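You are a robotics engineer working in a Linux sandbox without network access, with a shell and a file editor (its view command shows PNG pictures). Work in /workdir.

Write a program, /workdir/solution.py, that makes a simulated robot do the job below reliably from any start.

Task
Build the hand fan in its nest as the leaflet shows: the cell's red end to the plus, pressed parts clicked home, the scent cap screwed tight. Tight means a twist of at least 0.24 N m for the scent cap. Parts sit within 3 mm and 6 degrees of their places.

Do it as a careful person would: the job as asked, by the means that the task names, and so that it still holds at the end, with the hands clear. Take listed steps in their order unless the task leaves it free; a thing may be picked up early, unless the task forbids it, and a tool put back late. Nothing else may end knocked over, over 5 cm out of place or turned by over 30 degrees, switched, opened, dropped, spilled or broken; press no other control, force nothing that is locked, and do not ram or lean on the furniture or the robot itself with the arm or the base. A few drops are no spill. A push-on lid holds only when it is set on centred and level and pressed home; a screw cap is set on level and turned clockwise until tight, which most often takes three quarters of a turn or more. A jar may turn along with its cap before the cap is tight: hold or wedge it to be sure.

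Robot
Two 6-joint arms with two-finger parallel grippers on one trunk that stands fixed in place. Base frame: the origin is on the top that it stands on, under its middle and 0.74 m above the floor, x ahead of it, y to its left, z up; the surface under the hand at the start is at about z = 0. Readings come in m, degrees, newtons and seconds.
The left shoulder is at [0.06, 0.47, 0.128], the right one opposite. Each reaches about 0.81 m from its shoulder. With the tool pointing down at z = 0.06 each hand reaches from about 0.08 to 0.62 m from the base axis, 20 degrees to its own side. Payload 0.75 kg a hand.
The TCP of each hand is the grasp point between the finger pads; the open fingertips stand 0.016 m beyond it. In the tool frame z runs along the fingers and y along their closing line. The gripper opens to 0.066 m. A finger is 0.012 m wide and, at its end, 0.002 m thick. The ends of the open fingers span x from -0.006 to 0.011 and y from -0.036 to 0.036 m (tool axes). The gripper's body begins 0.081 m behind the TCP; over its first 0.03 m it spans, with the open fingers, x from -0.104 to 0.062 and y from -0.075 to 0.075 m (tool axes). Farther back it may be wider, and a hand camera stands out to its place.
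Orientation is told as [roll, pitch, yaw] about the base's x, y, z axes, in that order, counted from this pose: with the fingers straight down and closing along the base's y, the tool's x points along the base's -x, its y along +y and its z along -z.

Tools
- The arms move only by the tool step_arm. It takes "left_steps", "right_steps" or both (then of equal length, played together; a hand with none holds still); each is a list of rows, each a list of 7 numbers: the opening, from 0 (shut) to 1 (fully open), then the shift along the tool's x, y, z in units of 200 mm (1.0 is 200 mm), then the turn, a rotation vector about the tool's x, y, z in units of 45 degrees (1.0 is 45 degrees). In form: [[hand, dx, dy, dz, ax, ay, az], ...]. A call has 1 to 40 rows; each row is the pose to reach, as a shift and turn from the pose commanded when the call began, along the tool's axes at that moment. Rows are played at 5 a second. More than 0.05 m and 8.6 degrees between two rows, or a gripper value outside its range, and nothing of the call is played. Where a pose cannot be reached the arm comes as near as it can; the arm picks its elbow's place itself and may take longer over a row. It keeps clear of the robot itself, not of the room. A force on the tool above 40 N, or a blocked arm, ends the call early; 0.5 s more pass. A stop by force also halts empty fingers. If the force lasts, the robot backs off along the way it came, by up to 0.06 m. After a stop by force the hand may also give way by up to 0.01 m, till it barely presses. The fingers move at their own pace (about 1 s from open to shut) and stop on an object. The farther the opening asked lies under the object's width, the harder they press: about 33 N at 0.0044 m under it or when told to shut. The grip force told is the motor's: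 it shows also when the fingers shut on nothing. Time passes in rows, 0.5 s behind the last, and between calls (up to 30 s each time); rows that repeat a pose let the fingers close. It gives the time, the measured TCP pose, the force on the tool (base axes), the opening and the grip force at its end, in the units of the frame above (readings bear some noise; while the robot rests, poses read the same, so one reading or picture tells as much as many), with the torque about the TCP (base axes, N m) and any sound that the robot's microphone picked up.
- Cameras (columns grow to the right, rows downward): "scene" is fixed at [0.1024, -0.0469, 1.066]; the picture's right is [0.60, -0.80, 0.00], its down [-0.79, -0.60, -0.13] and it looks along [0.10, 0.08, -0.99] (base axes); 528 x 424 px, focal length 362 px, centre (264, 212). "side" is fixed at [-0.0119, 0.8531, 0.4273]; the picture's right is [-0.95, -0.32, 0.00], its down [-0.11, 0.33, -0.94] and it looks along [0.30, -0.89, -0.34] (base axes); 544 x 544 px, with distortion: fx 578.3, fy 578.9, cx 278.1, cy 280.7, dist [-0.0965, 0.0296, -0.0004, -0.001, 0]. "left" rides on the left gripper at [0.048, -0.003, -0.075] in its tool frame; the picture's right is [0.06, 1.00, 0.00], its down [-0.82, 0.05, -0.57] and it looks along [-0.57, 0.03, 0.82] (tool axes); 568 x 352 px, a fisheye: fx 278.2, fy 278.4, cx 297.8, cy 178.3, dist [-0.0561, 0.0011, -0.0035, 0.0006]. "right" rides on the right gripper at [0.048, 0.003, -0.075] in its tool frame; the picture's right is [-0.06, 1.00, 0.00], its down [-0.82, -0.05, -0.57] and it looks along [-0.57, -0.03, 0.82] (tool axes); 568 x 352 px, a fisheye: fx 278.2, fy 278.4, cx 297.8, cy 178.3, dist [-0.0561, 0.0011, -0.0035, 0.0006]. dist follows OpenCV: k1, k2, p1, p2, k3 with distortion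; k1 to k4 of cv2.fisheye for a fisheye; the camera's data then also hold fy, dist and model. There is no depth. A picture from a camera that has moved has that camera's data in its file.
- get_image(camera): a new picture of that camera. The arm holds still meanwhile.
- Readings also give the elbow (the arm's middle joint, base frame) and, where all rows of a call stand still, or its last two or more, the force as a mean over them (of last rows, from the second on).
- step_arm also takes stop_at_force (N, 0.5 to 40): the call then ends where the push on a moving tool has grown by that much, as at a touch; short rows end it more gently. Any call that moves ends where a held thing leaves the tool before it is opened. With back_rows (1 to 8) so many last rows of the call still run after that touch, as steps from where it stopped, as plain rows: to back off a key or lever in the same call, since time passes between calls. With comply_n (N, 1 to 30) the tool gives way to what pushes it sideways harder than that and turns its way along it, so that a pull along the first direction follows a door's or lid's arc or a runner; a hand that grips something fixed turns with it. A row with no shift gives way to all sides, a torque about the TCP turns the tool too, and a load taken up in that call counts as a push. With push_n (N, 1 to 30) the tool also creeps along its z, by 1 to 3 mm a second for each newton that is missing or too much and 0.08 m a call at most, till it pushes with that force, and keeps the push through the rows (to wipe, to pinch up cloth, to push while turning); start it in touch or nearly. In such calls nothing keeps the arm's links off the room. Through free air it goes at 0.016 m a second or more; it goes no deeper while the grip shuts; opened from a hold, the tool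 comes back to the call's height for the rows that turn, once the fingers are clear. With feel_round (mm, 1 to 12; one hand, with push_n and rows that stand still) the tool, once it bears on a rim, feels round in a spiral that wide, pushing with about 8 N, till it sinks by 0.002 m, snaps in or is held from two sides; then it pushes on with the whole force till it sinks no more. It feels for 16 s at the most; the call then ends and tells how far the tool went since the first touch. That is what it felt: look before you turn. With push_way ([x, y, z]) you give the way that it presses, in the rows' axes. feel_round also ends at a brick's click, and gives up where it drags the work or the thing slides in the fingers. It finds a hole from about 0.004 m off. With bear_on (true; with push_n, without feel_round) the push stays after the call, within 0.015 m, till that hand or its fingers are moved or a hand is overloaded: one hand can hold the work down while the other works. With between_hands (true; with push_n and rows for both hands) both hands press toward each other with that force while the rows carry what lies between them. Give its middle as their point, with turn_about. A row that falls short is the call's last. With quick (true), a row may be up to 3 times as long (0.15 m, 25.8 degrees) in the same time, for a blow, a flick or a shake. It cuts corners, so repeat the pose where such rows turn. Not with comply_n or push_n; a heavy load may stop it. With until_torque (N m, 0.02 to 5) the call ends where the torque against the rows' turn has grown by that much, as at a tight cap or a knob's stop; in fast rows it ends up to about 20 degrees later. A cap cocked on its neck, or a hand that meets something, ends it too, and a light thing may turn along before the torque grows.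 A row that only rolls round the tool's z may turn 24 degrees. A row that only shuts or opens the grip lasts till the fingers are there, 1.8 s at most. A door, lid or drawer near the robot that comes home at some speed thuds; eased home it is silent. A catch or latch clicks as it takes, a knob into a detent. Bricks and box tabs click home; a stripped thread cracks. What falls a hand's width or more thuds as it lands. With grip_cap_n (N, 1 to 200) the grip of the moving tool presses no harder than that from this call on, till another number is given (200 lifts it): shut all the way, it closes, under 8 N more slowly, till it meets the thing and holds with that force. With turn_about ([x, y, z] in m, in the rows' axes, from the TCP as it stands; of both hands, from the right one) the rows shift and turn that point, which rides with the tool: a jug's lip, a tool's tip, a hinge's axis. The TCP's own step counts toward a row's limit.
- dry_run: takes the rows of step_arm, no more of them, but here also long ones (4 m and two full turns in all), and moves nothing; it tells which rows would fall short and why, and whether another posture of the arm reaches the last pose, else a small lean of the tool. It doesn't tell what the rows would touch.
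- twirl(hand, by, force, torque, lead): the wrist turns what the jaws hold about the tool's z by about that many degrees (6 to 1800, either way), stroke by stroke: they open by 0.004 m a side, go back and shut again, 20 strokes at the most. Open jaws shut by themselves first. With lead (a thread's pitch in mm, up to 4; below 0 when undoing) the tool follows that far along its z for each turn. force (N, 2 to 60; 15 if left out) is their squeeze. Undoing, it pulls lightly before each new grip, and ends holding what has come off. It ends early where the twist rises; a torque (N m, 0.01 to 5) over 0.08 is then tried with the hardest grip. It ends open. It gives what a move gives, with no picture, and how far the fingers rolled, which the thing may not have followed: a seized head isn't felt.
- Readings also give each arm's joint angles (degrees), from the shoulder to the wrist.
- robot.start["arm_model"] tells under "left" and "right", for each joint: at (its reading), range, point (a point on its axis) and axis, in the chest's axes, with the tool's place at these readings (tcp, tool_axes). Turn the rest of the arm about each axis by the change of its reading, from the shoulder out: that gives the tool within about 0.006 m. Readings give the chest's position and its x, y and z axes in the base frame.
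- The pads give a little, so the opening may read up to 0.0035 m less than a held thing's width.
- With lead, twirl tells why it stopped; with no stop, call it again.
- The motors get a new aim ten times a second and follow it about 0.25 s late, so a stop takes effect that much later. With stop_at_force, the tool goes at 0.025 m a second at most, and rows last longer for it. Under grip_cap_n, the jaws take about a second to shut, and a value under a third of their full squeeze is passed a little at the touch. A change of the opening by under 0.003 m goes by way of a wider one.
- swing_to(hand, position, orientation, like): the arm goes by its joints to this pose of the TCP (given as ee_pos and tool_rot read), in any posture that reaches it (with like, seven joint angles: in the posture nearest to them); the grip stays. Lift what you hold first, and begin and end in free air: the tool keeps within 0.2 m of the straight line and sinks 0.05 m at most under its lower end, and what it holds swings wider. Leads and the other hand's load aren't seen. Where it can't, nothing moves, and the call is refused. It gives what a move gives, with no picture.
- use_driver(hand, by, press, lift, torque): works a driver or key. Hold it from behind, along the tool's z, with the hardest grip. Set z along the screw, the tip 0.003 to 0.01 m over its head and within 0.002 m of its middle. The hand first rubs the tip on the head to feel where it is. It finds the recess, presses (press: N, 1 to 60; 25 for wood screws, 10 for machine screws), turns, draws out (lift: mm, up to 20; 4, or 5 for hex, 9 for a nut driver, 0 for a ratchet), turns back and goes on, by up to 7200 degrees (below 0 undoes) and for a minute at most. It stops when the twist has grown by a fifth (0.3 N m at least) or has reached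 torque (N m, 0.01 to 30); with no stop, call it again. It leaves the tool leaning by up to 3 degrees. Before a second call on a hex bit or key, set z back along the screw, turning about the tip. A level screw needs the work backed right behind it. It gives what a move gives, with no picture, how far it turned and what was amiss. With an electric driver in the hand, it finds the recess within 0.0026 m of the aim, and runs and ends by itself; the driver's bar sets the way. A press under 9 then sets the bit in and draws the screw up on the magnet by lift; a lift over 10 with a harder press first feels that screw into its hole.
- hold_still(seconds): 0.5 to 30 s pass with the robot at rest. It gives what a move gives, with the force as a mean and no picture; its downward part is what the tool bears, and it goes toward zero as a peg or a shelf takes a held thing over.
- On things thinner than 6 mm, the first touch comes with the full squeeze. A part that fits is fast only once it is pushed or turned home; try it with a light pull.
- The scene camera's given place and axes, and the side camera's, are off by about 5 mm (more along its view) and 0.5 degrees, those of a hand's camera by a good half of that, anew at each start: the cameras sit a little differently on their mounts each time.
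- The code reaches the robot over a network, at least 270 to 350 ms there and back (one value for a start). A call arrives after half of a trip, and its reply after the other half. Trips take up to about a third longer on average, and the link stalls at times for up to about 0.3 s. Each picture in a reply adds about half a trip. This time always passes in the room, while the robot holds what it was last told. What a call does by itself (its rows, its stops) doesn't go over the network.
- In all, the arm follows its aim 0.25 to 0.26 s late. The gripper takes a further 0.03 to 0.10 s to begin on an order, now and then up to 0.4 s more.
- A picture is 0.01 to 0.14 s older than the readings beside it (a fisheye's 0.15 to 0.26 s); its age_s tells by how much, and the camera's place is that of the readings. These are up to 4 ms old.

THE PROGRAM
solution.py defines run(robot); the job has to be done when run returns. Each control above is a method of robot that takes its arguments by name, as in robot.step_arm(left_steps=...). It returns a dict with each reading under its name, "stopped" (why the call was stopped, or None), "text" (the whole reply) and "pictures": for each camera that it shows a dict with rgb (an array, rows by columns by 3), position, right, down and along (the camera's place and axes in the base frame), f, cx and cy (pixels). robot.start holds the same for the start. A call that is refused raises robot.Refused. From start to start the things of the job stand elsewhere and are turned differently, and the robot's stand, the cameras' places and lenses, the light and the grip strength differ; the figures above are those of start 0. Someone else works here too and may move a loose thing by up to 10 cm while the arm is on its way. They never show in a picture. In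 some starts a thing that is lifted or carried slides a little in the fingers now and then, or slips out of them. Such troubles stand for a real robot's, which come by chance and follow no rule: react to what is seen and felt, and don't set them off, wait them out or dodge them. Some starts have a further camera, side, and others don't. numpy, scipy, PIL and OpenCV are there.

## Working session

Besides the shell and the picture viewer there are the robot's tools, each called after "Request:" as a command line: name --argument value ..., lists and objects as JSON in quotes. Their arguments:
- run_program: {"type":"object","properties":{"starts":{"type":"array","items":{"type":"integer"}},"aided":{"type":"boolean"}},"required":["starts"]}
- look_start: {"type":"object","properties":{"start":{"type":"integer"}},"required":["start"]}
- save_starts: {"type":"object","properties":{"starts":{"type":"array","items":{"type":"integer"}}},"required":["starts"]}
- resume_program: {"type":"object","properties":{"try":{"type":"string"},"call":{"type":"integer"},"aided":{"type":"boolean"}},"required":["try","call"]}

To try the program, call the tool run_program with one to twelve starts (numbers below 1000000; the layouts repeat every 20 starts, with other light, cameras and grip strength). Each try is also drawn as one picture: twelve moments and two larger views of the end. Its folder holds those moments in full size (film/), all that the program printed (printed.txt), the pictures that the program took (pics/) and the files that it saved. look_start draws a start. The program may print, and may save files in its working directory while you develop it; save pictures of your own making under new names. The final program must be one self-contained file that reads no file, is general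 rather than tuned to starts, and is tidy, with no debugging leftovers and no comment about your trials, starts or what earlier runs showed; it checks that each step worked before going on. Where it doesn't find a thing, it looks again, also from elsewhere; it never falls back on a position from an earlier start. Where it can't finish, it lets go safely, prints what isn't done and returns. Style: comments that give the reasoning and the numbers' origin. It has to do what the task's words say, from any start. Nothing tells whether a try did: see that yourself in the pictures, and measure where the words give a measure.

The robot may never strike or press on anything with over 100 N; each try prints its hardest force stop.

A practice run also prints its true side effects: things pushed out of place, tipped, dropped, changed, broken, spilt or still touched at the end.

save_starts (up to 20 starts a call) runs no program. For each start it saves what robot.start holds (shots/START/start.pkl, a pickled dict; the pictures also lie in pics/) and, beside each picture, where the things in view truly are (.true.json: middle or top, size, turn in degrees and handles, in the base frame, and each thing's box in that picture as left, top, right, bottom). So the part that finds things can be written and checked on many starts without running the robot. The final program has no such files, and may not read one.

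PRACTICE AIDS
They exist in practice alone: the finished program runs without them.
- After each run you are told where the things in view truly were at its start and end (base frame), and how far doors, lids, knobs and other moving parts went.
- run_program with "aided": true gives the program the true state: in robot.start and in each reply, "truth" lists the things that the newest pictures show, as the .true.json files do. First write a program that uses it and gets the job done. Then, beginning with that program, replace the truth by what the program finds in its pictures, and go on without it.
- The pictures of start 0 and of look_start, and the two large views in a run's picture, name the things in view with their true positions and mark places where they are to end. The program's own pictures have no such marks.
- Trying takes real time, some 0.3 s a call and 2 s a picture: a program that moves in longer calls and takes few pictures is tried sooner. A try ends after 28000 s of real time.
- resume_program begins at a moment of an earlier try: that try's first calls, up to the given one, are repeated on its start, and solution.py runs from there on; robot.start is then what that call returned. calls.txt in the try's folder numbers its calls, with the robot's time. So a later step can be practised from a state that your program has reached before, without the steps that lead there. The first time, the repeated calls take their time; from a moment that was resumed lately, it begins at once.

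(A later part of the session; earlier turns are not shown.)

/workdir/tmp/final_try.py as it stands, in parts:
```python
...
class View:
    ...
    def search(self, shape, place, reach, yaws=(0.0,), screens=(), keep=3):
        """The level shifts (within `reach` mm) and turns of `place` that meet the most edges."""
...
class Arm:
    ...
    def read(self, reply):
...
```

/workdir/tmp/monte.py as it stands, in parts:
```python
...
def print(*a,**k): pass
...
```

Request:
run_program --starts '[167,170,173,174,181,182,186,187,193,201,206,207]'

```text
start 167: the program ran to its end; ended at 1843 s after 1362 calls; force stops 0; side effects: none; picture: runs/070_start167/film.png
truly, at the start (base frame, m): front shell middle [0.376, 0.115, 0.017], turned -64.0 degrees; power key middle [0.463, 0.382, 0.006], turned -23.0 degrees; speed board middle [0.262, 0.363, 0.014], turned 167.0 degrees; scent pad middle [0.294, -0.2, 0.005], turned 35.0 degrees; motor middle [0.531, 0.288, 0.014], turned 28.0 degrees; five-blade impeller middle [0.299, 0.288, 0.008], turned 40.0 degrees; short cell middle [0.546, -0.219, 0.009], turned 13.0 degrees; handle cover middle [0.223, -0.126, 0.01], turned 95.0 degrees; speed wheel middle [0.456, -0.155, 0.006], turned 17.0 degrees; back grille middle [0.422, -0.07, 0.015], turned -114.0 degrees; scent cap middle [0.37, -0.161, 0.007], turned -178.0 degrees; short cell rest middle [0.32, -0.075, 0.004], turned 0.0 degrees; hand fan leaflet middle [0.589, 0.04, 0.133], turned -90.0 degrees; three-blade propeller middle [0.384, -0.369, 0.01], turned -70.0 degrees; speed knob middle [0.28, -0.4, 0.007], turned -90.0 degrees; battery lid middle [0.275, -0.485, 0.009], turned -88.0 degrees
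truly, at the end (base frame, m): front shell middle [0.347, 0.04, 0.027], turned -90.0 degrees; power key middle [0.343, 0.04, 0.028], turned -5.0 degrees; speed board middle [0.343, 0.041, 0.049], turned -91.0 degrees; scent pad middle [0.399, 0.04, 0.068], turned 73.0 degrees; motor middle [0.399, 0.04, 0.03], turned -40.0 degrees; five-blade impeller middle [0.399, 0.04, 0.042], turned 9.0 degrees; handle cover middle [0.31, 0.04, 0.045], turned -90.0 degrees; speed wheel middle [0.343, 0.041, 0.061], turned -40.0 degrees; back grille middle [0.399, 0.04, 0.053], turned -35.0 degrees; scent cap middle [0.399, 0.04, 0.071], turned -73.0 degrees; short cell rest middle [0.32, -0.075, 0.004], turned 0.0 degrees; hand fan leaflet middle [0.589, 0.04, 0.133], turned -90.0 degrees; battery lid middle [0.275, -0.485, 0.009], turned -88.0 degrees; speed knob middle [0.28, -0.4, 0.007], turned -90.0 degrees; three-blade propeller middle [0.384, -0.369, 0.01], turned -70.0 degrees; long cell middle [0.255, -0.595, 0.013], turned -90.0 degrees
experiment over

start 170: the program ran to its end; ended at 1481 s after 1121 calls; force stops 0; side effects: none; picture: runs/070_start170/film.png
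truly, at the start (base frame, m): front shell middle [0.171, 0.016, 0.017], turned -13.0 degrees; power key middle [0.16, 0.33, 0.006], turned 157.0 degrees; speed board middle [0.243, 0.241, 0.014], turned -33.0 degrees; scent pad middle [0.562, -0.242, 0.005], turned -135.0 degrees; motor middle [0.348, 0.208, 0.014], turned 173.0 degrees; five-blade impeller middle [0.497, 0.367, 0.008], turned 66.0 degrees; short cell middle [0.328, -0.139, 0.009], turned -30.0 degrees; handle cover middle [0.415, -0.05, 0.01], turned -95.0 degrees; speed wheel middle [0.177, -0.275, 0.006], turned 179.0 degrees; back grille middle [0.427, -0.167, 0.015], turned -67.0 degrees; scent cap middle [0.426, -0.262, 0.007], turned -134.0 degrees; short cell rest middle [0.32, -0.075, 0.004], turned 0.0 degrees; hand fan leaflet middle [0.589, 0.04, 0.133], turned -90.0 degrees; three-blade propeller middle [0.384, -0.369, 0.01], turned -70.0 degrees; speed knob middle [0.28, -0.4, 0.007], turned -90.0 degrees; battery lid middle [0.275, -0.485, 0.009], turned -88.0 degrees
truly, at the end (base frame, m): front shell middle [0.348, 0.04, 0.027], turned -91.0 degrees; power key middle [0.344, 0.04, 0.028], turned 36.0 degrees; speed board middle [0.344, 0.04, 0.049], turned -90.0 degrees; scent pad middle [0.4, 0.039, 0.068], turned 46.0 degrees; motor middle [0.4, 0.039, 0.03], turned 152.0 degrees; five-blade impeller middle [0.4, 0.039, 0.042], turned 27.0 degrees; short cell middle [0.294, 0.04, 0.037], turned -91.0 degrees; handle cover middle [0.311, 0.04, 0.045], turned -91.0 degrees; speed wheel middle [0.344, 0.04, 0.061], turned -141.0 degrees; back grille middle [0.4, 0.039, 0.053], turned -31.0 degrees; scent cap middle [0.4, 0.039, 0.071], turned -14.0 degrees; short cell rest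 middle [0.32, -0.075, 0.004], turned 0.0 degrees; hand fan leaflet middle [0.589, 0.04, 0.133], turned -90.0 degrees; battery lid middle [0.275, -0.485, 0.009], turned -88.0 degrees; speed knob middle [0.28, -0.4, 0.007], turned -90.0 degrees; three-blade propeller middle [0.384, -0.369, 0.01], turned -70.0 degrees
experiment over

start 173: the program ran to its end; ended at 1841 s after 1397 calls; force stops 0; side effects: none; picture: runs/070_start173/film.png
truly, at the start (base frame, m): front shell middle [0.34, 0.445, 0.017], turned -99.0 degrees; power key middle [0.433, -0.028, 0.006], turned -40.0 degrees; speed board middle [0.344, 0.295, 0.014], turned 111.0 degrees; scent pad middle [0.211, -0.083, 0.005], turned -122.0 degrees; motor middle [0.191, 0.221, 0.014], turned 98.0 degrees; five-blade impeller middle [0.421, 0.15, 0.008], turned 124.0 degrees; short cell middle [0.248, 0.016, 0.009], turned -131.0 degrees; handle cover middle [0.461, -0.115, 0.01], turned -111.0 degrees; speed wheel middle [0.272, -0.12, 0.006], turned -18.0 degrees; back grille middle [0.285, -0.311, 0.015], turned 42.0 degrees; scent cap middle [0.398, -0.266, 0.007], turned -73.0 degrees; short cell rest middle [0.37, -0.075, 0.004], turned 0.0 degrees; hand fan leaflet middle [0.639, 0.04, 0.133], turned -90.0 degrees; three-blade propeller middle [0.434, -0.369, 0.01], turned -70.0 degrees; speed knob middle [0.33, -0.4, 0.007], turned -90.0 degrees
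truly, at the end (base frame, m): front shell middle [0.398, 0.041, 0.027], turned -90.0 degrees; power key middle [0.394, 0.041, 0.028], turned -4.0 degrees; speed board middle [0.395, 0.041, 0.049], turned -91.0 degrees; scent pad middle [0.451, 0.041, 0.068], turned -99.0 degrees; motor middle [0.451, 0.041, 0.03], turned 157.0 degrees; five-blade impeller middle [0.451, 0.041, 0.042], turned 121.0 degrees; short cell middle [0.345, 0.04, 0.037], turned -89.0 degrees; handle cover middle [0.362, 0.04, 0.045], turned -90.0 degrees; speed wheel middle [0.395, 0.041, 0.061], turned -18.0 degrees; back grille middle [0.451, 0.041, 0.053], turned 83.0 degrees; scent cap middle [0.451, 0.041, 0.07], turned -47.0 degrees; battery lid middle [0.325, -0.485, 0.009], turned -88.0 degrees; speed knob middle [0.33, -0.4, 0.007], turned -90.0 degrees; long cell middle [0.305, -0.595, 0.013], turned -90.0 degrees; long cell middle [0.345, -0.595, 0.013], turned -90.0 degrees; long cell rest middle [0.325, -0.595, 0.004], turned -90.0 degrees
fitting the five-blade impeller: it is no longer where it was
fitting the handle cover: it has slid in the fingers
fitting the scent cap: the arm did not get where it was sent
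The scent cap has taken a twist of 0.28 N m.
The fan is built.

start 174: the program ran to its end; ended at 1768 s after 1305 calls; force stops 0; side effects: none; picture: runs/070_start174/film.png
truly, at the start (base frame, m): front shell middle [0.444, 0.393, 0.017], turned 103.0 degrees; power key middle [0.266, -0.028, 0.006], turned 39.0 degrees; speed board middle [0.189, 0.206, 0.014], turned 161.0 degrees; scent pad middle [0.249, -0.148, 0.005], turned -61.0 degrees; motor middle [0.294, 0.113, 0.014], turned 84.0 degrees; five-blade impeller middle [0.306, 0.233, 0.008], turned -7.0 degrees; short cell middle [0.232, -0.238, 0.009], turned 54.0 degrees; handle cover middle [0.441, -0.217, 0.01], turned 151.0 degrees; speed wheel middle [0.352, -0.156, 0.006], turned -177.0 degrees; back grille middle [0.184, -0.064, 0.015], turned 57.0 degrees; scent cap middle [0.177, -0.149, 0.007], turned 19.0 degrees; short cell rest middle [0.32, -0.075, 0.004], turned 0.0 degrees; hand fan leaflet middle [0.583, 0.078, 0.133], turned -90.0 degrees; three-blade propeller middle [0.384, -0.369, 0.01], turned -70.0 degrees; speed knob middle [0.28, -0.4, 0.007], turned -90.0 degrees
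truly, at the end (base frame, m): front shell middle [0.348, 0.04, 0.027], turned -90.0 degrees; power key middle [0.344, 0.04, 0.028], turned 125.0 degrees; speed board middle [0.344, 0.04, 0.049], turned -90.0 degrees; scent pad middle [0.4, 0.04, 0.068], turned -43.0 degrees; motor middle [0.4, 0.04, 0.03], turned 46.0 degrees; five-blade impeller middle [0.4, 0.039, 0.042], turned -23.0 degrees; short cell middle [0.294, 0.04, 0.038], turned -91.0 degrees; handle cover middle [0.311, 0.04, 0.045], turned -90.0 degrees; speed wheel middle [0.344, 0.04, 0.061], turned -136.0 degrees; back grille middle [0.4, 0.04, 0.053], turned 137.0 degrees; scent cap middle [0.4, 0.04, 0.071], turned 106.0 degrees; short cell rest middle [0.32, -0.075, 0.004], turned 0.0 degrees; hand fan leaflet middle [0.583, 0.078, 0.133], turned -90.0 degrees; battery lid middle [0.275, -0.485, 0.009], turned -88.0 degrees; speed knob middle [0.28, -0.4, 0.007], turned -90.0 degrees; long cell middle [0.255, -0.595, 0.013], turned -90.0 degrees
fitting the front shell: stopped in row 1 (left hand): the held thing left the tool; the commanded pose is now the measured one
fitting the handle cover: it has slid in the fingers
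experiment over

start 181: the program ran to its end; ended at 1463 s after 1087 calls; force stops 0; side effects: none; picture: runs/070_start181/film.png
truly, at the start (base frame, m): front shell middle [0.172, 0.059, 0.017], turned 35.0 degrees; power key middle [0.331, 0.295, 0.006], turned 113.0 degrees; speed board middle [0.557, 0.312, 0.014], turned 162.0 degrees; scent pad middle [0.387, -0.026, 0.005], turned 76.0 degrees; motor middle [0.177, 0.337, 0.014], turned -144.0 degrees; five-blade impeller middle [0.362, 0.217, 0.008], turned -165.0 degrees; short cell middle [0.38, 0.146, 0.009], turned 80.0 degrees; handle cover middle [0.399, -0.168, 0.01], turned 155.0 degrees; speed wheel middle [0.286, -0.292, 0.006], turned 178.0 degrees; back grille middle [0.511, -0.237, 0.015], turned 172.0 degrees; scent cap middle [0.231, -0.169, 0.007], turned 1.0 degrees; short cell rest middle [0.32, -0.075, 0.004], turned 0.0 degrees; hand fan leaflet middle [0.56, 0.047, 0.133], turned -92.0 degrees; three-blade propeller middle [0.384, -0.369, 0.01], turned -70.0 degrees; speed knob middle [0.28, -0.4, 0.007], turned -90.0 degrees
truly, at the end (base frame, m): front shell middle [0.348, 0.04, 0.027], turned -90.0 degrees; power key middle [0.345, 0.04, 0.028], turned 132.0 degrees; speed board middle [0.344, 0.04, 0.049], turned -90.0 degrees; scent pad middle [0.4, 0.04, 0.068], turned 70.0 degrees; motor middle [0.401, 0.04, 0.03], turned -84.0 degrees; five-blade impeller middle [0.401, 0.04, 0.042], turned -168.0 degrees; short cell middle [0.295, 0.04, 0.037], turned -90.0 degrees; handle cover middle [0.312, 0.04, 0.045], turned -90.0 degrees; speed wheel middle [0.344, 0.04, 0.061], turned -164.0 degrees; back grille middle [0.401, 0.04, 0.053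], turned -167.0 degrees; scent cap middle [0.401, 0.04, 0.071], turned 96.0 degrees; hand fan leaflet middle [0.56, 0.047, 0.133], turned -92.0 degrees; short cell rest middle [0.32, -0.075, 0.004], turned 0.0 degrees; battery lid middle [0.275, -0.485, 0.009], turned -88.0 degrees; speed knob middle [0.28, -0.4, 0.007], turned -90.0 degrees; long cell middle [0.255, -0.595, 0.013], turned -90.0 degrees
experiment over

start 182: the program ran to its end; ended at 1908 s after 1450 calls; force stops 0; side effects: none; picture: runs/070_start182/film.png
truly, at the start (base frame, m): front shell middle [0.226, 0.117, 0.017], turned 86.0 degrees; power key middle [0.419, 0.239, 0.006], turned 18.0 degrees; speed board middle [0.551, 0.346, 0.014], turned 132.0 degrees; scent pad middle [0.255, -0.17, 0.005], turned 171.0 degrees; motor middle [0.349, 0.354, 0.014], turned 16.0 degrees; five-blade impeller middle [0.277, 0.242, 0.008], turned -115.0 degrees; short cell middle [0.206, -0.127, 0.009], turned -132.0 degrees; handle cover middle [0.266, -0.226, 0.01], turned -78.0 degrees; speed wheel middle [0.358, -0.031, 0.006], turned 10.0 degrees; back grille middle [0.389, -0.215, 0.015], turned 23.0 degrees; scent cap middle [0.453, -0.067, 0.007], turned 175.0 degrees; short cell rest middle [0.277, -0.077, 0.004], turned -13.0 degrees; hand fan leaflet middle [0.589, 0.043, 0.133], turned -89.0 degrees; three-blade propeller middle [0.384, -0.369, 0.01], turned -70.0 degrees; speed knob middle [0.28, -0.4, 0.007], turned -90.0 degrees
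truly, at the end (base frame, m): front shell middle [0.347, 0.04, 0.027], turned -90.0 degrees; power key middle [0.343, 0.041, 0.028], turned 57.0 degrees; speed board middle [0.343, 0.041, 0.049], turned -91.0 degrees; scent pad middle [0.399, 0.041, 0.068], turned -168.0 degrees; motor middle [0.4, 0.04, 0.03], turned -85.0 degrees; five-blade impeller middle [0.399, 0.041, 0.042], turned -127.0 degrees; short cell middle [0.294, 0.04, 0.037], turned -89.0 degrees; handle cover middle [0.311, 0.04, 0.045], turned -90.0 degrees; speed wheel middle [0.343, 0.041, 0.061], turned 149.0 degrees; back grille middle [0.4, 0.04, 0.053], turned 63.0 degrees; scent cap middle [0.4, 0.04, 0.071], turned -75.0 degrees; hand fan leaflet middle [0.589, 0.043, 0.133], turned -89.0 degrees; short cell rest middle [0.277, -0.077, 0.004], turned -13.0 degrees; battery lid middle [0.275, -0.485, 0.009], turned -88.0 degrees; speed knob middle [0.28, -0.4, 0.007], turned -90.0 degrees; three-blade propeller middle [0.384, -0.369, 0.01], turned -70.0 degrees
fitting the short cell: stopped in row 9 (right hand): the held thing left the tool; the commanded pose is now the measured one
fitting the short cell: stopped in row 7 (right hand): the held thing left the tool; the commanded pose is now the measured one
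experiment over

start 186: the program ran to its end; ended at 1683 s after 1237 calls; force stops 0; side effects: none; picture: runs/070_start186/film.png
truly, at the start (base frame, m): front shell middle [0.256, 0.176, 0.017], turned -87.0 degrees; power key middle [0.268, 0.006, 0.006], turned -6.0 degrees; speed board middle [0.1, 0.146, 0.014], turned -95.0 degrees; scent pad middle [0.38, -0.077, 0.005], turned -125.0 degrees; motor middle [0.434, 0.285, 0.014], turned -21.0 degrees; five-blade impeller middle [0.362, 0.351, 0.008], turned 72.0 degrees; short cell middle [0.342, -0.149, 0.009], turned -23.0 degrees; handle cover middle [0.419, -0.016, 0.01], turned 86.0 degrees; speed wheel middle [0.277, -0.191, 0.006], turned 162.0 degrees; back grille middle [0.199, -0.049, 0.015], turned -95.0 degrees; scent cap middle [0.283, -0.099, 0.007], turned 43.0 degrees; short cell rest middle [0.32, -0.025, 0.004], turned 0.0 degrees; hand fan leaflet middle [0.589, 0.105, 0.133], turned -89.0 degrees; three-blade propeller middle [0.384, -0.319, 0.01], turned -70.0 degrees; speed knob middle [0.28, -0.35, 0.007], turned -90.0 degrees; battery lid middle [0.275, -0.435, 0.009], turned -88.0 degrees
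truly, at the end (base frame, m): front shell middle [0.347, 0.09, 0.027], turned -90.0 degrees; power key middle [0.344, 0.09, 0.028], turned 56.0 degrees; scent pad middle [0.4, 0.09, 0.068], turned -69.0 degrees; motor middle [0.4, 0.09, 0.03], turned -19.0 degrees; five-blade impeller middle [0.4, 0.089, 0.042], turned 49.0 degrees; short cell middle [0.294, 0.09, 0.037], turned -90.0 degrees; handle cover middle [0.311, 0.09, 0.045], turned -90.0 degrees; speed wheel middle [0.344, 0.09, 0.061], turned 162.0 degrees; back grille middle [0.4, 0.09, 0.053], turned -34.0 degrees; scent cap middle [0.4, 0.09, 0.071], turned 128.0 degrees; short cell rest middle [0.32, -0.025, 0.004], turned 0.0 degrees; hand fan leaflet middle [0.589, 0.105, 0.133], turned -89.0 degrees; battery lid middle [0.275, -0.435, 0.009], turned -88.0 degrees; long cell middle [0.255, -0.545, 0.013], turned -90.0 degrees; long cell middle [0.295, -0.545, 0.013], turned -90.0 degrees; speed knob middle [0.28, -0.35, 0.007], turned -90.0 degrees
fitting the scent pad: it is no longer where it was
experiment over

start 187: the program ran to its end; ended at 1676 s after 1193 calls; force stops 0; side effects: none; picture: runs/070_start187/film.png
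truly, at the start (base frame, m): front shell middle [0.376, 0.115, 0.017], turned -64.0 degrees; power key middle [0.462, 0.382, 0.006], turned -23.0 degrees; speed board middle [0.262, 0.364, 0.014], turned 167.0 degrees; scent pad middle [0.294, -0.2, 0.005], turned 35.0 degrees; motor middle [0.531, 0.288, 0.014], turned 28.0 degrees; five-blade impeller middle [0.299, 0.288, 0.008], turned 40.0 degrees; short cell middle [0.546, -0.219, 0.009], turned 13.0 degrees; handle cover middle [0.224, -0.126, 0.01], turned 95.0 degrees; speed wheel middle [0.456, -0.154, 0.006], turned 17.0 degrees; back grille middle [0.422, -0.07, 0.015], turned -114.0 degrees; scent cap middle [0.37, -0.161, 0.007], turned -178.0 degrees; short cell rest middle [0.32, -0.075, 0.004], turned 0.0 degrees; hand fan leaflet middle [0.589, 0.04, 0.133], turned -90.0 degrees; three-blade propeller middle [0.384, -0.369, 0.01], turned -70.0 degrees; speed knob middle [0.28, -0.4, 0.007], turned -90.0 degrees
truly, at the end (base frame, m): front shell middle [0.347, 0.04, 0.027], turned -91.0 degrees; power key middle [0.344, 0.04, 0.028], turned -5.0 degrees; speed board middle [0.344, 0.04, 0.049], turned -91.0 degrees; scent pad middle [0.399, 0.039, 0.068], turned 74.0 degrees; motor middle [0.4, 0.039, 0.03], turned 48.0 degrees; five-blade impeller middle [0.4, 0.039, 0.042], turned 8.0 degrees; short cell middle [0.294, 0.04, 0.038], turned -91.0 degrees; handle cover middle [0.311, 0.04, 0.045], turned -91.0 degrees; speed wheel middle [0.344, 0.04, 0.061], turned -60.0 degrees; back grille middle [0.4, 0.039, 0.053], turned -35.0 degrees; scent cap middle [0.4, 0.039, 0.071], turned -72.0 degrees; short cell rest middle [0.32, -0.075, 0.004], turned 0.0 degrees; hand fan leaflet middle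 [0.589, 0.04, 0.133], turned -90.0 degrees; battery lid middle [0.275, -0.485, 0.009], turned -88.0 degrees; speed knob middle [0.28, -0.4, 0.007], turned -90.0 degrees; long cell middle [0.255, -0.595, 0.013], turned -90.0 degrees
fitting the speed board: it is no longer where it was
experiment over

start 193: the program ran to its end; ended at 1784 s after 1297 calls; force stops 0; side effects: none; picture: runs/070_start193/film.png
truly, at the start (base frame, m): front shell middle [0.34, 0.445, 0.017], turned -99.0 degrees; power key middle [0.433, -0.028, 0.006], turned -40.0 degrees; speed board middle [0.344, 0.295, 0.014], turned 111.0 degrees; scent pad middle [0.211, -0.083, 0.005], turned -122.0 degrees; motor middle [0.192, 0.221, 0.014], turned 98.0 degrees; five-blade impeller middle [0.421, 0.149, 0.008], turned 124.0 degrees; short cell middle [0.248, 0.015, 0.009], turned -131.0 degrees; handle cover middle [0.461, -0.115, 0.01], turned -111.0 degrees; speed wheel middle [0.272, -0.12, 0.006], turned -18.0 degrees; back grille middle [0.285, -0.311, 0.015], turned 42.0 degrees; scent cap middle [0.398, -0.266, 0.007], turned -73.0 degrees; short cell rest middle [0.37, -0.075, 0.004], turned 0.0 degrees; hand fan leaflet middle [0.639, 0.04, 0.133], turned -90.0 degrees; three-blade propeller middle [0.434, -0.369, 0.01], turned -70.0 degrees; speed knob middle [0.33, -0.4, 0.007], turned -90.0 degrees
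truly, at the end (base frame, m): front shell middle [0.398, 0.04, 0.027], turned -90.0 degrees; power key middle [0.394, 0.04, 0.028], turned -2.0 degrees; speed board middle [0.394, 0.04, 0.049], turned -90.0 degrees; scent pad middle [0.45, 0.04, 0.068], turned -80.0 degrees; motor middle [0.45, 0.04, 0.03], turned 157.0 degrees; five-blade impeller middle [0.451, 0.04, 0.042], turned 121.0 degrees; short cell middle [0.344, 0.04, 0.037], turned -90.0 degrees; handle cover middle [0.361, 0.04, 0.045], turned -90.0 degrees; speed wheel middle [0.394, 0.04, 0.061], turned -19.0 degrees; back grille middle [0.45, 0.04, 0.053], turned 101.0 degrees; scent cap middle [0.45, 0.04, 0.071], turned 32.0 degrees; short cell rest middle [0.37, -0.075, 0.004], turned 0.0 degrees; hand fan leaflet middle [0.639, 0.04, 0.133], turned -90.0 degrees; battery lid middle [0.325, -0.485, 0.009], turned -88.0 degrees; speed knob middle [0.33, -0.4, 0.007], turned -90.0 degrees; long cell middle [0.305, -0.595, 0.013], turned -90.0 degrees
experiment over

start 201: the program ran to its end; ended at 1535 s after 1141 calls; force stops 0; side effects: none; picture: runs/070_start201/film.png
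truly, at the start (base frame, m): front shell middle [0.172, 0.059, 0.017], turned 35.0 degrees; power key middle [0.331, 0.295, 0.006], turned 113.0 degrees; speed board middle [0.557, 0.312, 0.014], turned 162.0 degrees; scent pad middle [0.387, -0.026, 0.005], turned 76.0 degrees; motor middle [0.177, 0.337, 0.014], turned -144.0 degrees; five-blade impeller middle [0.362, 0.217, 0.008], turned -165.0 degrees; short cell middle [0.38, 0.146, 0.009], turned 80.0 degrees; handle cover middle [0.399, -0.168, 0.01], turned 155.0 degrees; speed wheel middle [0.286, -0.292, 0.006], turned 178.0 degrees; back grille middle [0.511, -0.237, 0.015], turned 172.0 degrees; scent cap middle [0.231, -0.169, 0.007], turned 1.0 degrees; short cell rest middle [0.32, -0.075, 0.004], turned 0.0 degrees; hand fan leaflet middle [0.56, 0.047, 0.133], turned -92.0 degrees; three-blade propeller middle [0.384, -0.369, 0.01], turned -70.0 degrees; speed knob middle [0.28, -0.4, 0.007], turned -90.0 degrees
truly, at the end (base frame, m): front shell middle [0.347, 0.041, 0.027], turned -90.0 degrees; power key middle [0.344, 0.041, 0.028], turned 134.0 degrees; speed board middle [0.343, 0.041, 0.049], turned -90.0 degrees; scent pad middle [0.399, 0.041, 0.068], turned 81.0 degrees; motor middle [0.4, 0.041, 0.03], turned -84.0 degrees; five-blade impeller middle [0.4, 0.041, 0.042], turned -166.0 degrees; short cell middle [0.294, 0.04, 0.037], turned -90.0 degrees; handle cover middle [0.311, 0.04, 0.045], turned -90.0 degrees; speed wheel middle [0.343, 0.041, 0.061], turned -142.0 degrees; back grille middle [0.4, 0.041, 0.053], turned -170.0 degrees; scent cap middle [0.4, 0.041, 0.071], turned 81.0 degrees; hand fan leaflet middle [0.56, 0.047, 0.133], turned -92.0 degrees; short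 cell rest middle [0.32, -0.075, 0.004], turned 0.0 degrees; battery lid middle [0.275, -0.485, 0.009], turned -88.0 degrees; speed knob middle [0.28, -0.4, 0.007], turned -90.0 degrees; long cell middle [0.255, -0.595, 0.013], turned -90.0 degrees
experiment over

start 206: the program ran to its end; ended at 1832 s after 1448 calls; force stops 0; side effects: none; picture: runs/070_start206/film.png
truly, at the start (base frame, m): front shell middle [0.256, 0.176, 0.017], turned -87.0 degrees; power key middle [0.268, 0.006, 0.006], turned -6.0 degrees; speed board middle [0.1, 0.146, 0.014], turned -95.0 degrees; scent pad middle [0.38, -0.077, 0.005], turned -125.0 degrees; motor middle [0.434, 0.285, 0.014], turned -21.0 degrees; five-blade impeller middle [0.362, 0.351, 0.008], turned 72.0 degrees; short cell middle [0.342, -0.149, 0.009], turned -23.0 degrees; handle cover middle [0.419, -0.016, 0.01], turned 86.0 degrees; speed wheel middle [0.277, -0.191, 0.006], turned 162.0 degrees; back grille middle [0.199, -0.049, 0.015], turned -95.0 degrees; scent cap middle [0.283, -0.099, 0.007], turned 43.0 degrees; short cell rest middle [0.32, -0.025, 0.004], turned 0.0 degrees; hand fan leaflet middle [0.589, 0.105, 0.133], turned -89.0 degrees; three-blade propeller middle [0.384, -0.319, 0.01], turned -70.0 degrees; speed knob middle [0.28, -0.35, 0.007], turned -90.0 degrees; battery lid middle [0.275, -0.435, 0.009], turned -88.0 degrees
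truly, at the end (base frame, m): front shell middle [0.348, 0.09, 0.027], turned -90.0 degrees; power key middle [0.344, 0.089, 0.028], turned 56.0 degrees; speed board middle [0.344, 0.089, 0.049], turned -90.0 degrees; scent pad middle [0.4, 0.089, 0.068], turned -105.0 degrees; motor middle [0.401, 0.089, 0.03], turned -21.0 degrees; five-blade impeller middle [0.401, 0.089, 0.042], turned 49.0 degrees; short cell middle [0.295, 0.09, 0.037], turned -90.0 degrees; handle cover middle [0.312, 0.09, 0.045], turned -91.0 degrees; speed wheel middle [0.344, 0.089, 0.061], turned 161.0 degrees; back grille middle [0.401, 0.089, 0.053], turned -56.0 degrees; scent cap middle [0.401, 0.089, 0.071], turned 127.0 degrees; short cell rest middle [0.32, -0.025, 0.004], turned 0.0 degrees; hand fan leaflet middle [0.589, 0.105, 0.133], turned -89.0 degrees; battery lid middle [0.275, -0.435, 0.009], turned -88.0 degrees; long cell middle [0.255, -0.545, 0.013], turned -90.0 degrees; speed knob middle [0.28, -0.35, 0.007], turned -90.0 degrees
fitting the short cell: stopped in row 1 (right hand): the held thing left the tool; the commanded pose is now the measured one
fitting the back grille: it has slid in the fingers
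experiment over

start 207: the program ran to its end; ended at 1706 s after 1140 calls; force stops 0; side effects: none; picture: runs/070_start207/film.png
truly, at the start (base frame, m): front shell middle [0.376, 0.115, 0.017], turned -64.0 degrees; power key middle [0.463, 0.382, 0.006], turned -23.0 degrees; speed board middle [0.262, 0.363, 0.014], turned 167.0 degrees; scent pad middle [0.294, -0.2, 0.005], turned 35.0 degrees; motor middle [0.531, 0.288, 0.014], turned 28.0 degrees; five-blade impeller middle [0.299, 0.288, 0.008], turned 40.0 degrees; short cell middle [0.546, -0.219, 0.009], turned 13.0 degrees; handle cover middle [0.223, -0.126, 0.01], turned 95.0 degrees; speed wheel middle [0.456, -0.155, 0.006], turned 17.0 degrees; back grille middle [0.422, -0.07, 0.015], turned -114.0 degrees; scent cap middle [0.37, -0.161, 0.007], turned -178.0 degrees; short cell rest middle [0.32, -0.075, 0.004], turned 0.0 degrees; three-blade propeller middle [0.384, -0.369, 0.01], turned -70.0 degrees; hand fan leaflet middle [0.589, 0.04, 0.133], turned -90.0 degrees; speed knob middle [0.28, -0.4, 0.007], turned -90.0 degrees; battery lid middle [0.275, -0.485, 0.009], turned -88.0 degrees
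truly, at the end (base frame, m): front shell middle [0.347, 0.04, 0.027], turned -91.0 degrees; power key middle [0.344, 0.04, 0.028], turned -4.0 degrees; speed board middle [0.344, 0.04, 0.049], turned -91.0 degrees; scent pad middle [0.4, 0.039, 0.068], turned 93.0 degrees; motor middle [0.4, 0.039, 0.03], turned 48.0 degrees; five-blade impeller middle [0.4, 0.039, 0.042], turned 8.0 degrees; handle cover middle [0.311, 0.04, 0.045], turned -91.0 degrees; speed wheel middle [0.344, 0.04, 0.061], turned -21.0 degrees; back grille middle [0.4, 0.039, 0.053], turned -136.0 degrees; scent cap middle [0.4, 0.039, 0.071], turned -75.0 degrees; short cell rest middle [0.32, -0.075, 0.004], turned 0.0 degrees; hand fan leaflet middle [0.589, 0.04, 0.133], turned -90.0 degrees; battery lid middle [0.275, -0.485, 0.009], turned -88.0 degrees; speed knob middle [0.28, -0.4, 0.007], turned -90.0 degrees; long cell middle [0.255, -0.595, 0.013], turned -90.0 degrees; three-blade propeller middle [0.384, -0.369, 0.01], turned -70.0 degrees
experiment over
```

```bash
cd /workdir; cat runs/070*/notes.txt | grep -E "^STROKE|^REGRIP" | sort | uniq -c; grep -E "^STROKE|^REGRIP" runs/070*/notes.txt | grep -v None
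```

```text
     55 STROKE A ccw None
     77 STROKE A cw None
     55 STROKE B ccw None
     55 STROKE B cw None
     55 STROKE C ccw None
     55 STROKE C cw None
     12 STROKE first None
```

```bash
cd /workdir; cat > tmp/pp2.py <<'E'
import glob,re,numpy as np
for f in sorted(glob.glob('runs/05[48]*/notes.txt')+glob.glob('runs/06[46]*/notes.txt')):
    L=open(f).read().splitlines()
    if sum('turn ' in l for l in L)<10: continue
    pops=[i for i,l in enumerate(L) if 'heard' in l and 'pop' in l and 'turn ' in L[i+1]]
    g=max(i for i,l in enumerate(L) if l.startswith('## back grille'))
    k=next(i for i in range(g,len(L)) if 'heard: snap' in L[i])
    t=[np.array(re.search(r'\[(.*?)\]',l).group(1).split(),float) for l in L if l.startswith('    turn')]
    w=[l for l in L[:next(i for i,l in enumerate(L) if l.startswith('    turn'))] if ' work sup' in l][-1]
    print('POP' if pops else '   ',f[14:17],L[g].split()[3][0],re.sub(r' +',' ',L[k-1].split(']')[0]),'|',re.sub(r' +',' ',L[k+1])[:52],'|',w.split('[')[1][:40])
E
python3 tmp/pp2.py | sort; grep -B12 '!! fitting the scent cap' runs/070_start173/notes.txt | cut -c1-170
```

```text
    100 r  F 4 [ 0.12 -0.83 1.84 |  press 4 [ 0.02 -0.77 0.64] [-4.2 -7.7 6.7] ['snap'] |  0.29 -0.17  1.43  0.02 -0.47  0.09]
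    102 l  F 2 [-0.65 0.26 1.02 |  press 2 [-0.12 0.12 0.13] [ 1.1 -1.4 9.8] ['snap'] | -1.33  0.47  0.59 -0.4   0.16  0.16]
    103 r  F 4 [-0.12 -0.21 1.68 |  press 4 [-0.38 -0.75 -0.03] [ -7.3 -10. 3.9] ['snap | -0.2  -0.56  1.    0.21 -0.43 -0.24]
    104 r  press 2 [-1.87 -1.25 0.08 |  press 4 [-1.38 -0.97 -0.44] [1.8 1.6 7.9] ['snap'] | -0.02 -0.01  0.77  0.34 -0.25 -0.19]
    105 r  F 0 [-0.53 -0.15 2.37 |  press 2 [-0.9 -0.05 1.34] [-1.3 -3.7 3.7] ['snap'] | -0.46 -0.19  0.68  0.01 -0.16 -0.25]
    106 l  F 2 [0.01 0.54 1.91 |  press 2 [0.49 0.37 0.19] [ 1.9 -2.4 5. ] ['snap'] | -0.35  0.47  0.88 -0.42 -0.25  0.33]
    108 r  F 2 [ 0.38 -0.34 1.91 |  press 2 [0.42 0.12 1.01] [1.4 2.5 6.8] ['snap'] |  1.32  0.29  0.57 -0.02 -0.16  0.2 ]
    109 r  F 0 [-0.06 0.39 1.02 |  press 2 [-0.18 0.68 -0.09] [-0.2 2.7 6.7] ['snap'] | 0.52 0.42 1.48 0.83 0.28 0.42]
    110 l  F 2 [-0.06 -0.14 2.31 |  press 2 [ 0.38 -0.62 0.64] [ 2.3 -1.3 5.1] ['snap'] | -1.32 -0.23  0.49  0.03 -0.1   0.33]
    132 r  F 0 [-0.14 0.02 2.88 |  press 2 [0.31 0.16 1.37] [-4.3 -5.3 5.3] ['snap'] |  0.02 -0.35  1.95  0.52 -0.19 -0.19]
    134 l  F 0 [ 0.34 -0.6 4.06 |  F 2 [ 0.28 -0.82 0.87] [-3.4 2. 3.6] ['snap'] | -0.85  0.16  0.64 -0.68  0.18  0.12]
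    137 r  press 2 [-0.11 -1.2 0.27 |  press 4 [-0.53 -1.32 -0.44] [-2.7 -3.4 6.1] ['snap' | -0.85  0.31  1.35  0.25 -0.22 -0.12]
    138 r  F 0 [ 0.46 -0.08 2.38 |  press 2 [ 0.12 0.39 -0.14] [-0.6 -0.8 2.9] ['snap'] | -0.87  0.47  0.83  0.75  0.07  0.13]
    139 l  F 0 [-0.08 0.45 2.08 |  press 2 [0.12 0.46 0.19] [ 2. -3. 7.2] ['snap'] | -0.15  1.15  0.8  -0.1  -0.07  0.22]
    140 r  F 0 [0.23 0.29 2.07 |  press 2 [0.49 0.06 0.57] [-4.9 -7.9 3.6] ['snap'] | -0.09 -1.73  0.95  0.21 -0.19 -0.15]
    141 l  F 0 [-0.4 0.38 3.23 |  press 2 [ 0.21 -0.69 0.8 ] [ 0.9 -1.8 6.1] ['snap'] | -0.61  0.97  0.31 -0.37  0.07  0.15]
    142 l  F 0 [ 0.46 -0.59 4.4  |  F 2 [-0.51 -0.01 -0.1 ] [ 4.5 -4.1 4.4] ['snap'] | -0.17 -0.73  0.3  -0.57  0.1  -0.59]
    143 r  press 2 [ 0.14 -0.89 0.78 |  press 4 [ 0.54 -0.61 -0.31] [3.1 4.7 8.6] ['snap'] | -0.73  0.02  1.09  0.08 -0.3   0.03]
    144 r  F 0 [ 0.8 -0.31 1.59 |  press 2 [ 1.04 -0.12 0.2 ] [-5.7 -6.2 4.9] ['snap'] | -0.41 -0.35  0.55  0.15 -0.4  -0.26]
    145 r  press 2 [0.32 0.34 1.13 |  press 2 [0.39 0.52 0.04] [ 0.3 -1.6 6.2] ['snap'] | -0.69  0.3   0.75  0.04 -0.07  0.11]
    147 l  F 2 [ 0.37 -1.38 4.74 |  F 4 [-0.46 -0.03 0.81] [ 1.9 -3.6 6.2] ['snap'] | -0.85  0.07  0.55 -0.41  0.07  0.1 ]
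    148 r  F 0 [0.74 0.89 2.37 |  press 2 [0.76 0.71 0.74] [-0.3 -2.3 5.6] ['snap'] | -0.73  0.47  0.84 -0.02 -0.19  0.01]
    149 r  F 0 [-0.77 -0.21 2.76 |  press 2 [-0.16 -0.67 0.26] [-1.7 -1.6 3.5] ['snap'] |  0.15 -0.51  1.15  0.76  0.11 -0.31]
    150 l  F 2 [ 0.27 -0.3 2.  |  press 2 [ 0.04 -0.57 0.8 ] [ 1.5 -1.2 4.3] ['snap'] | -0.78 -1.35  0.65 -0.17  0.21  0.04]
    151 r  F 0 [-0.3 0.19 2.99 |  press 2 [-0.64 0.26 1.01] [1.1 1.5 5.2] ['snap'] | -0.9   0.51  1.88  0.35 -0.03  0.2 ]
    152 r  F 0 [-0.29 0.19 1.22 |  press 2 [0.05 0.02 0.2 ] [-1. -2.1 6.4] ['snap'] |  0.25  0.1   1.47  0.56  0.06 -0.02]
    154 l  F 0 [0.54 0.06 3.34 |  press 2 [ 0.87 -0.56 0.7 ] [ 3.8 -5.6 8.9] ['snap'] | -1.24 -0.18  0.65 -0.45  0.31  0.22]
    155 r  F 0 [-0.57 0.22 3.1  |  press 2 [-0.2 0.05 0.99] [1.6 2.6 5.6] ['snap'] | -0.13 -0.61  1.22  0.36 -0.16  0.07]
    156 r  press 6 [0.55 1.08 1.88 |  press 8 [0.37 0.89 0.68] [4.2 2.4 3.5] ['snap'] |  0.53 -0.12  0.95  0.24 -0.11  0.22]
    157 r  F 0 [0.54 0.21 4.41 |  F 2 [ 0.54 -0.06 0.31] [-1.5 -3.4 3.5] ['snap'] | -0.48  0.98  1.6   0.47 -0.06  0.16]
    158 r  F 0 [-0.38 -0.24 3.11 |  press 2 [-0.69 -0.33 0.92] [-2.9 -4. 2.8] ['snap'] | -1.09 -0.48  1.37 -0.38  0.27  0.03]
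    159 l  F 0 [-0.22 0.07 1.82 |  press 2 [ 0.06 -0.23 1.01] [-3.5 5.5 5. ] ['snap'] |  0.09  0.47  1.28 -0.56 -0.13  0.2 ]
    160 r  F 0 [0.52 0.47 2.62 |  press 2 [0.56 0.07 0.71] [-5.4 -5.1 4.5] ['snap'] | -0.49 -0.71  1.2   0.18 -0.28  0.33]
    162 l  press 2 [-0.29 0.33 0.99 |  press 4 [-0.06 -0.1 0.18] [-0.6 1.7 6.6] ['snap'] | -0.82  0.7   0.24 -0.24  0.12  0.31]
    163 r  F 0 [ 0.36 -0.56 1.08 |  press 2 [ 0.63 -0.42 -0.71] [-1.1 -2.4 3.9] ['snap' | -0.51  0.12  1.53  0.33 -0.39 -0.13]
    164 r  F 2 [-0.2 -0.07 0.71 |  press 2 [ 0.14 0.44 -0.2 ] [4.7 3.5 3.3] ['snap'] | -0.22 -0.74  0.99  0.31 -0.33 -0.4 ]
    165 r  F 0 [-0.24 -0.57 1.58 |  press 2 [0.22 0.22 0.27] [4.2 4.4 8. ] ['snap'] | -0.52 -0.02  1.13  0.2  -0.25  0.32]
POP 101 l  F 2 [0.15 0.79 1.97 |  press 2 [0.24 0.44 0.56] [ 1.4 -3. 4.4] ['snap'] | -0.9   0.13  0.92 -0.47 -0.03  0.27]
POP 107 l  F 2 [0.58 0.16 1.58 |  press 2 [ 0.79 -0.58 0.6 ] [-1.8 2. 3.5] ['snap'] | -1.11 -0.11  1.24 -0.36  0.01  0.03]
POP 111 r  F 2 [ 0.47 -0.21 3.64 |  F 2 [0.33 0.12 1.66] [-1.3 -1.2 4.4] ['snap'] | -0.21  1.26  1.1  -0.02 -0.31 -0.01]
POP 136 r  F 0 [ 0.89 -0.63 2.72 |  press 2 [ 0.73 -0.53 0.23] [2.8 4.2 3.9] ['snap'] | -0.83 -0.19  0.78  0.2  -0.32  0.17]
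POP 146 l  F 0 [ 0.2 -0.28 5.49 |  F 2 [ 0.22 -0.35 4.77] [ 5.5 -5. 1.2] ['snap'] | -0.48 -1.23  1.1  -0.16 -0.21  0.  ]
POP 153 l  press 2 [-0.6 0.93 0.74 |  press 2 [-0.28 0.41 -0.95] [-6.2 8. 1.5] ['snap'] | -0.36  0.23  1.15 -0.37 -0.12 -0.01]
POP 161 l  F 2 [-0.69 1.12 1.24 |  press 2 [-0.7 0.79 0.13] [-1.4 2.5 7.6] ['snap'] | -0.48  0.1   0.01 -0.23 -0.35  0.31]
POP 166 l  F 0 [1.24 0.03 1.75 |  press 2 [ 0.46 0.25 -0.32] [-4.4 4.2 4.2] ['snap'] | -0.14  0.24  0.83 -0.48 -0.23  0.51]
  peck (0, 0) [-0.24 -0.61 11.9 ]
    F 0 [-1.81 -0.66  8.57] [-1.8 -0.2  2.6] []
    F 0 [-1.74 -0.12  5.35] [-0.6 -1.8  3.4] []
    press 2 [-0.09  1.01  3.07] [ 2.8 -3.9  4.7] []
    press 2 [0.06 0.83 2.87] [ 3.6 -3.6  8.1] []
    press 4 [0.12 0.82 2.79] [ 4.8 -5.1 10.9] []
    t -15 [0.19 0.51 1.51] [-8.   7.4  4.4] [-0.06 -0.14  0.14] 28.8 []
    t -30 [0.09 0.47 1.57] [-6.8  7.1  4.4] [-0.06 -0.12  0.11] 28.8 []
    t -45 [0.04 0.27 1.64] [-7.9  6.9  3.9] [-0.08 -0.07  0.13] 29.2 []
    t -60 [-0.07  0.09  2.02] [-9.3  7.7  3.8] [0.   0.04 0.09] 29.2 []
STROKE first None
      ~ 943 None [ -4.72   5.72 -12.96] [ 7.1 -8.9 -0.3] [ 0.   -0.01  0.    0.05 -0.15  0.45]
!! fitting the scent cap the arm did not get where it was sent   None
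```

```bash
cd /workdir; grep -A22 '!! fitting the scent cap' runs/070_start173/notes.txt | cut -c1-170; grep '## scent cap' runs/070_start1{73,93}/notes.txt; sed -n '938,947p' runs/070_start173/calls.txt | cut -c1-1500; grep -A14 "STROKE first" runs/070_start193/notes.txt | cut -c1-120; cat src/50_hand.py
```

```text
!! fitting the scent cap the arm did not get where it was sent   None
== checkpoint done10 call 947
## tighten left [450.  90.]
  v156 l work sup 0.57 n 800 [-0.6  -0.33  1.78 -0.77 -0.08  0.32]
  v157 r work sup 0.52 n 497 [-2.24  0.36  0.69 -0.1   0.01  0.21]
  helper [0.98 0.95 1.27] [-4.9 -5.6 24.4]
  miss [-0.28 -0.74 -0.88] width 28.9 29.5
  stroke 0.10 0.06 [] 
  miss [-0.69 -0.44 -0.08] width 28.9 29.9
  stroke 0.11 0.06 [] 
  miss [-0.74 -1.82  0.94] width 28.8 30.2
  stroke 0.11 0.06 [] 
  miss [-1.67  1.26 -0.62] width 29.0 30.0
  stroke 0.07 0.06 [] 
  miss [-1.22 -0.13 -0.3 ] width 28.5 30.1
  stroke 0.11 0.06 [] 
  miss [-1.02 -0.82 -0.7 ] width 28.9 29.7
  stroke 0.05 0.06 [] 
  miss [-0.49 -2.04  1.44] width 28.5 30.1
  stroke 0.06 0.06 [] 
  miss [-0.87 -1.31  1.53] width 29.0 29.6
  stroke 0.06 0.06 [] 
  miss [-0.94 -0.39  0.71] width 29.0 30.1
runs/070_start173/notes.txt:## scent cap right False lean 0 [260.   0.   0.]
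runs/070_start173/notes.txt:## scent cap left True lean 20 [452.11  39.89  67.1 ]
runs/070_start193/notes.txt:## scent cap right False lean 0 [260.   0.   0.]
runs/070_start193/notes.txt:## scent cap left True lean 20 [452.26  39.38  67.1 ]
938 1241.8 s step_arm
939 1242.8 s step_arm
940 1243.9 s step_arm
941 1244.9 s step_arm
942 1246.1 s step_arm
943 1247.3 s step_arm
944 1248.3 s step_arm
945 1249.8 s step_arm
946 1250.8 s swing_to
947 1251.9 s step_arm
STROKE first None
  miss [ 1.26 -0.02  0.75] width 29.0 26.2
    t 45 [-1.17 -0.04 -0.85] [ 7.3 -9.9  1.4] [0.05 0.02 0.14] 29.0 []
    t 30 [-0.95  0.3  -0.61] [  7.  -10.    3.1] [0.   0.05 0.13] 29.0 []
    t 15 [-0.75  0.58 -0.8 ] [ 5.6 -8.1  1.8] [-0.11 -0.02  0.11] 29.0 []
    t 0 [-0.73  0.92 -0.68] [ 7.  -8.   2.5] [0.13 0.11 0.06] 29.0 []
    t -15 [ 0.09  0.62 -0.35] [-7.3  8.5  4. ] [-0.14 -0.11  0.1 ] 29.0 []
    t -30 [ 0.42  0.65 -0.08] [-8.8  6.5  3.2] [-0.04 -0.08  0.15] 29.0 []
    t -45 [ 0.78  0.99 -0.26] [-7.3  5.9  3.1] [-0.05  0.01  0.11] 29.0 []
    t -60 [ 0.97  0.64 -0.2 ] [-8.8  8.2  3.5] [-0.08 -0.09  0.14] 29.0 []
STROKE A cw None
  miss [ 0.48 -0.55 -1.14] width 28.7 26.1
    t 45 [-0.46 -0.    1.06] [  8.1 -12.1   2.2] [0.08 0.03 0.14] 28.7 []
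    t 30 [-0.61  0.27  1.01] [  8.4 -10.6   1.7] [0.02 0.02 0.13] 28.7 []
    t 15 [-0.43  0.74  1.09] [  7.3 -11.2   2.5] [0.04 0.03 0.13] 28.7 []

# --------------------------------------------------------------------------------------
# The hand: how it looks to its own camera, and the room it takes up.
# --------------------------------------------------------------------------------------

# One finger of the shut gripper in the tool frame, from its outline in the hand cameras.
TIP_NEAR, TIP_FAR, ROOT_FAR = (8.7, -0.15, 16), (-1.1, -0.15, 16), (-21.6, 5.55, -40)
TIP_BACK, MIDDLE_BACK = (8.7, 1.85, 16), (14.85, 15.3, -15)
FINGER_OUTLINE = [TIP_NEAR, TIP_FAR, ROOT_FAR, (-32, 8, -66), (-30, 50, -75), (20, 90, -75),
                  (28, 34, -52), (27, 29, -47), (19, 24, -36), TIP_BACK, TIP_NEAR]


def both_fingers(points, width):
    points = np.asarray(points, float) + (0, width / 2, 0)
    return points, points * (1, -1, 1)


def finger_shape(width):
    shape = Shape()
    for a, b in ((TIP_NEAR, TIP_FAR), (TIP_FAR, ROOT_FAR), (TIP_BACK, MIDDLE_BACK)):
        for points in both_fingers(np.linspace(a, b, 21)[1:-1], width):
            shape.curve(points)
    return shape


def mask_fingers(view, mount, width):
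    outline = np.vstack([np.linspace(a, b, 8) for a, b in zip(FINGER_OUTLINE, FINGER_OUTLINE[1:])])
    mask = np.zeros_like(view.usable)
    for points in both_fingers(outline, width):
        pixels = view.lens.project(apply(inverse(mount), points))
        cv2.fillPoly(mask, [np.round(pixels).astype(np.int32)], 1)
    view.usable[cv2.dilate(mask, np.ones((7, 7), np.uint8)) > 0] = 0


# Boxes round the gripper's rail, its camera, the bracket opposite that, and the wrist.
HAND_BOXES = (((-24, -75, -100), (24, 75, -72)), ((30, -12, -92), (62, 12, -66)),
              ((-115, -24, -140), (-24, 24, -98)), ((-36, -36, -235), (36, 36, -110)))
HAND_BODY = np.vstack([list(itertools.product(*(np.linspace(a, b, (b - a) // 37 + 2)
                                                for a, b in zip(*box)))) for box in HAND_BOXES])


def finger_points(width):
    sections = ((16, -2.0, 9.5, 0, 2.2), (-15, -13, 15, 3, 15.3), (-45, -24, 27, 6, 29))
    corners = np.array([[(x, y, z) for x in (x0, (x0 + x1) / 2, x1) for y in (y0, y1)]
                        for z, x0, x1, y0, y1 in sections])
    finger = np.vstack([np.linspace(corners[0], corners[1], 9),
                        np.linspace(corners[1], corners[2], 4)[1:]]).reshape(-1, 3)
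    return np.vstack(both_fingers(finger, width))


def hand_points(arm):
    """Points all over the hand and what it holds, in the tool frame."""
    if arm.load is None:
        return np.vstack([HAND_BODY, finger_points(arm.opening)])
    part, held = arm.load
    return np.vstack([HAND_BODY, finger_points(part.width), apply(held, part.points)])


def take_picture(arm):
    arm.rest()
    picture = arm.robot.get_image(camera=arm.side)["pictures"][arm.side]
    if arm.mount is None:  # the picture's data tell the mount as it was drawn up
        axes = np.transpose([picture["right"], picture["down"], picture["along"]])
        arm.mount = inverse(arm.chain.forward(arm.q)) @ pose(
            nearest_rotation(axes), 1000 * np.array(picture["position"]))
    view = View(picture, arm.tool() @ arm.mount)
    rows, columns = np.indices(view.usable.shape)
    middle = np.array(view.usable.shape) / 2
    view.usable[np.hypot(rows - middle[0], columns - middle[1]) > 262] = 0  # the lens's rim
    return view


def look(arm):
    view = take_picture(arm)
    mask_fingers(view, arm.mount, arm.width)
    return view


def calibrate_camera(arm):
    """The camera sits a few mm off its mount; the fingers' outlines tell how."""
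    place = None
    for opening in (12.0, 38.0, FULL_OPENING):
        arm.jaws(opening)
        view, fingers = take_picture(arm), finger_shape(arm.width)
        if place is None:
            place = inverse(arm.mount)
            carry = adjoint(arm.mount)
            covariance = carry @ spread(3, 3, 0.25, 0.25) @ carry.T
            starts = [found for z in (-6, -3, 0, 3, 6)
                      for found in view.search(fingers, place @ level(z=z), 8, keep=1)]
        fit = max((view.refine(fingers, start, place, covariance, reaches=(4, 3, 2, 2))
                   for start in starts), key=lambda f: f.support)
        place, covariance, starts = fit.place, fit.covariance, [fit.place]
    arm.mount = inverse(place)
    return fit.support
```

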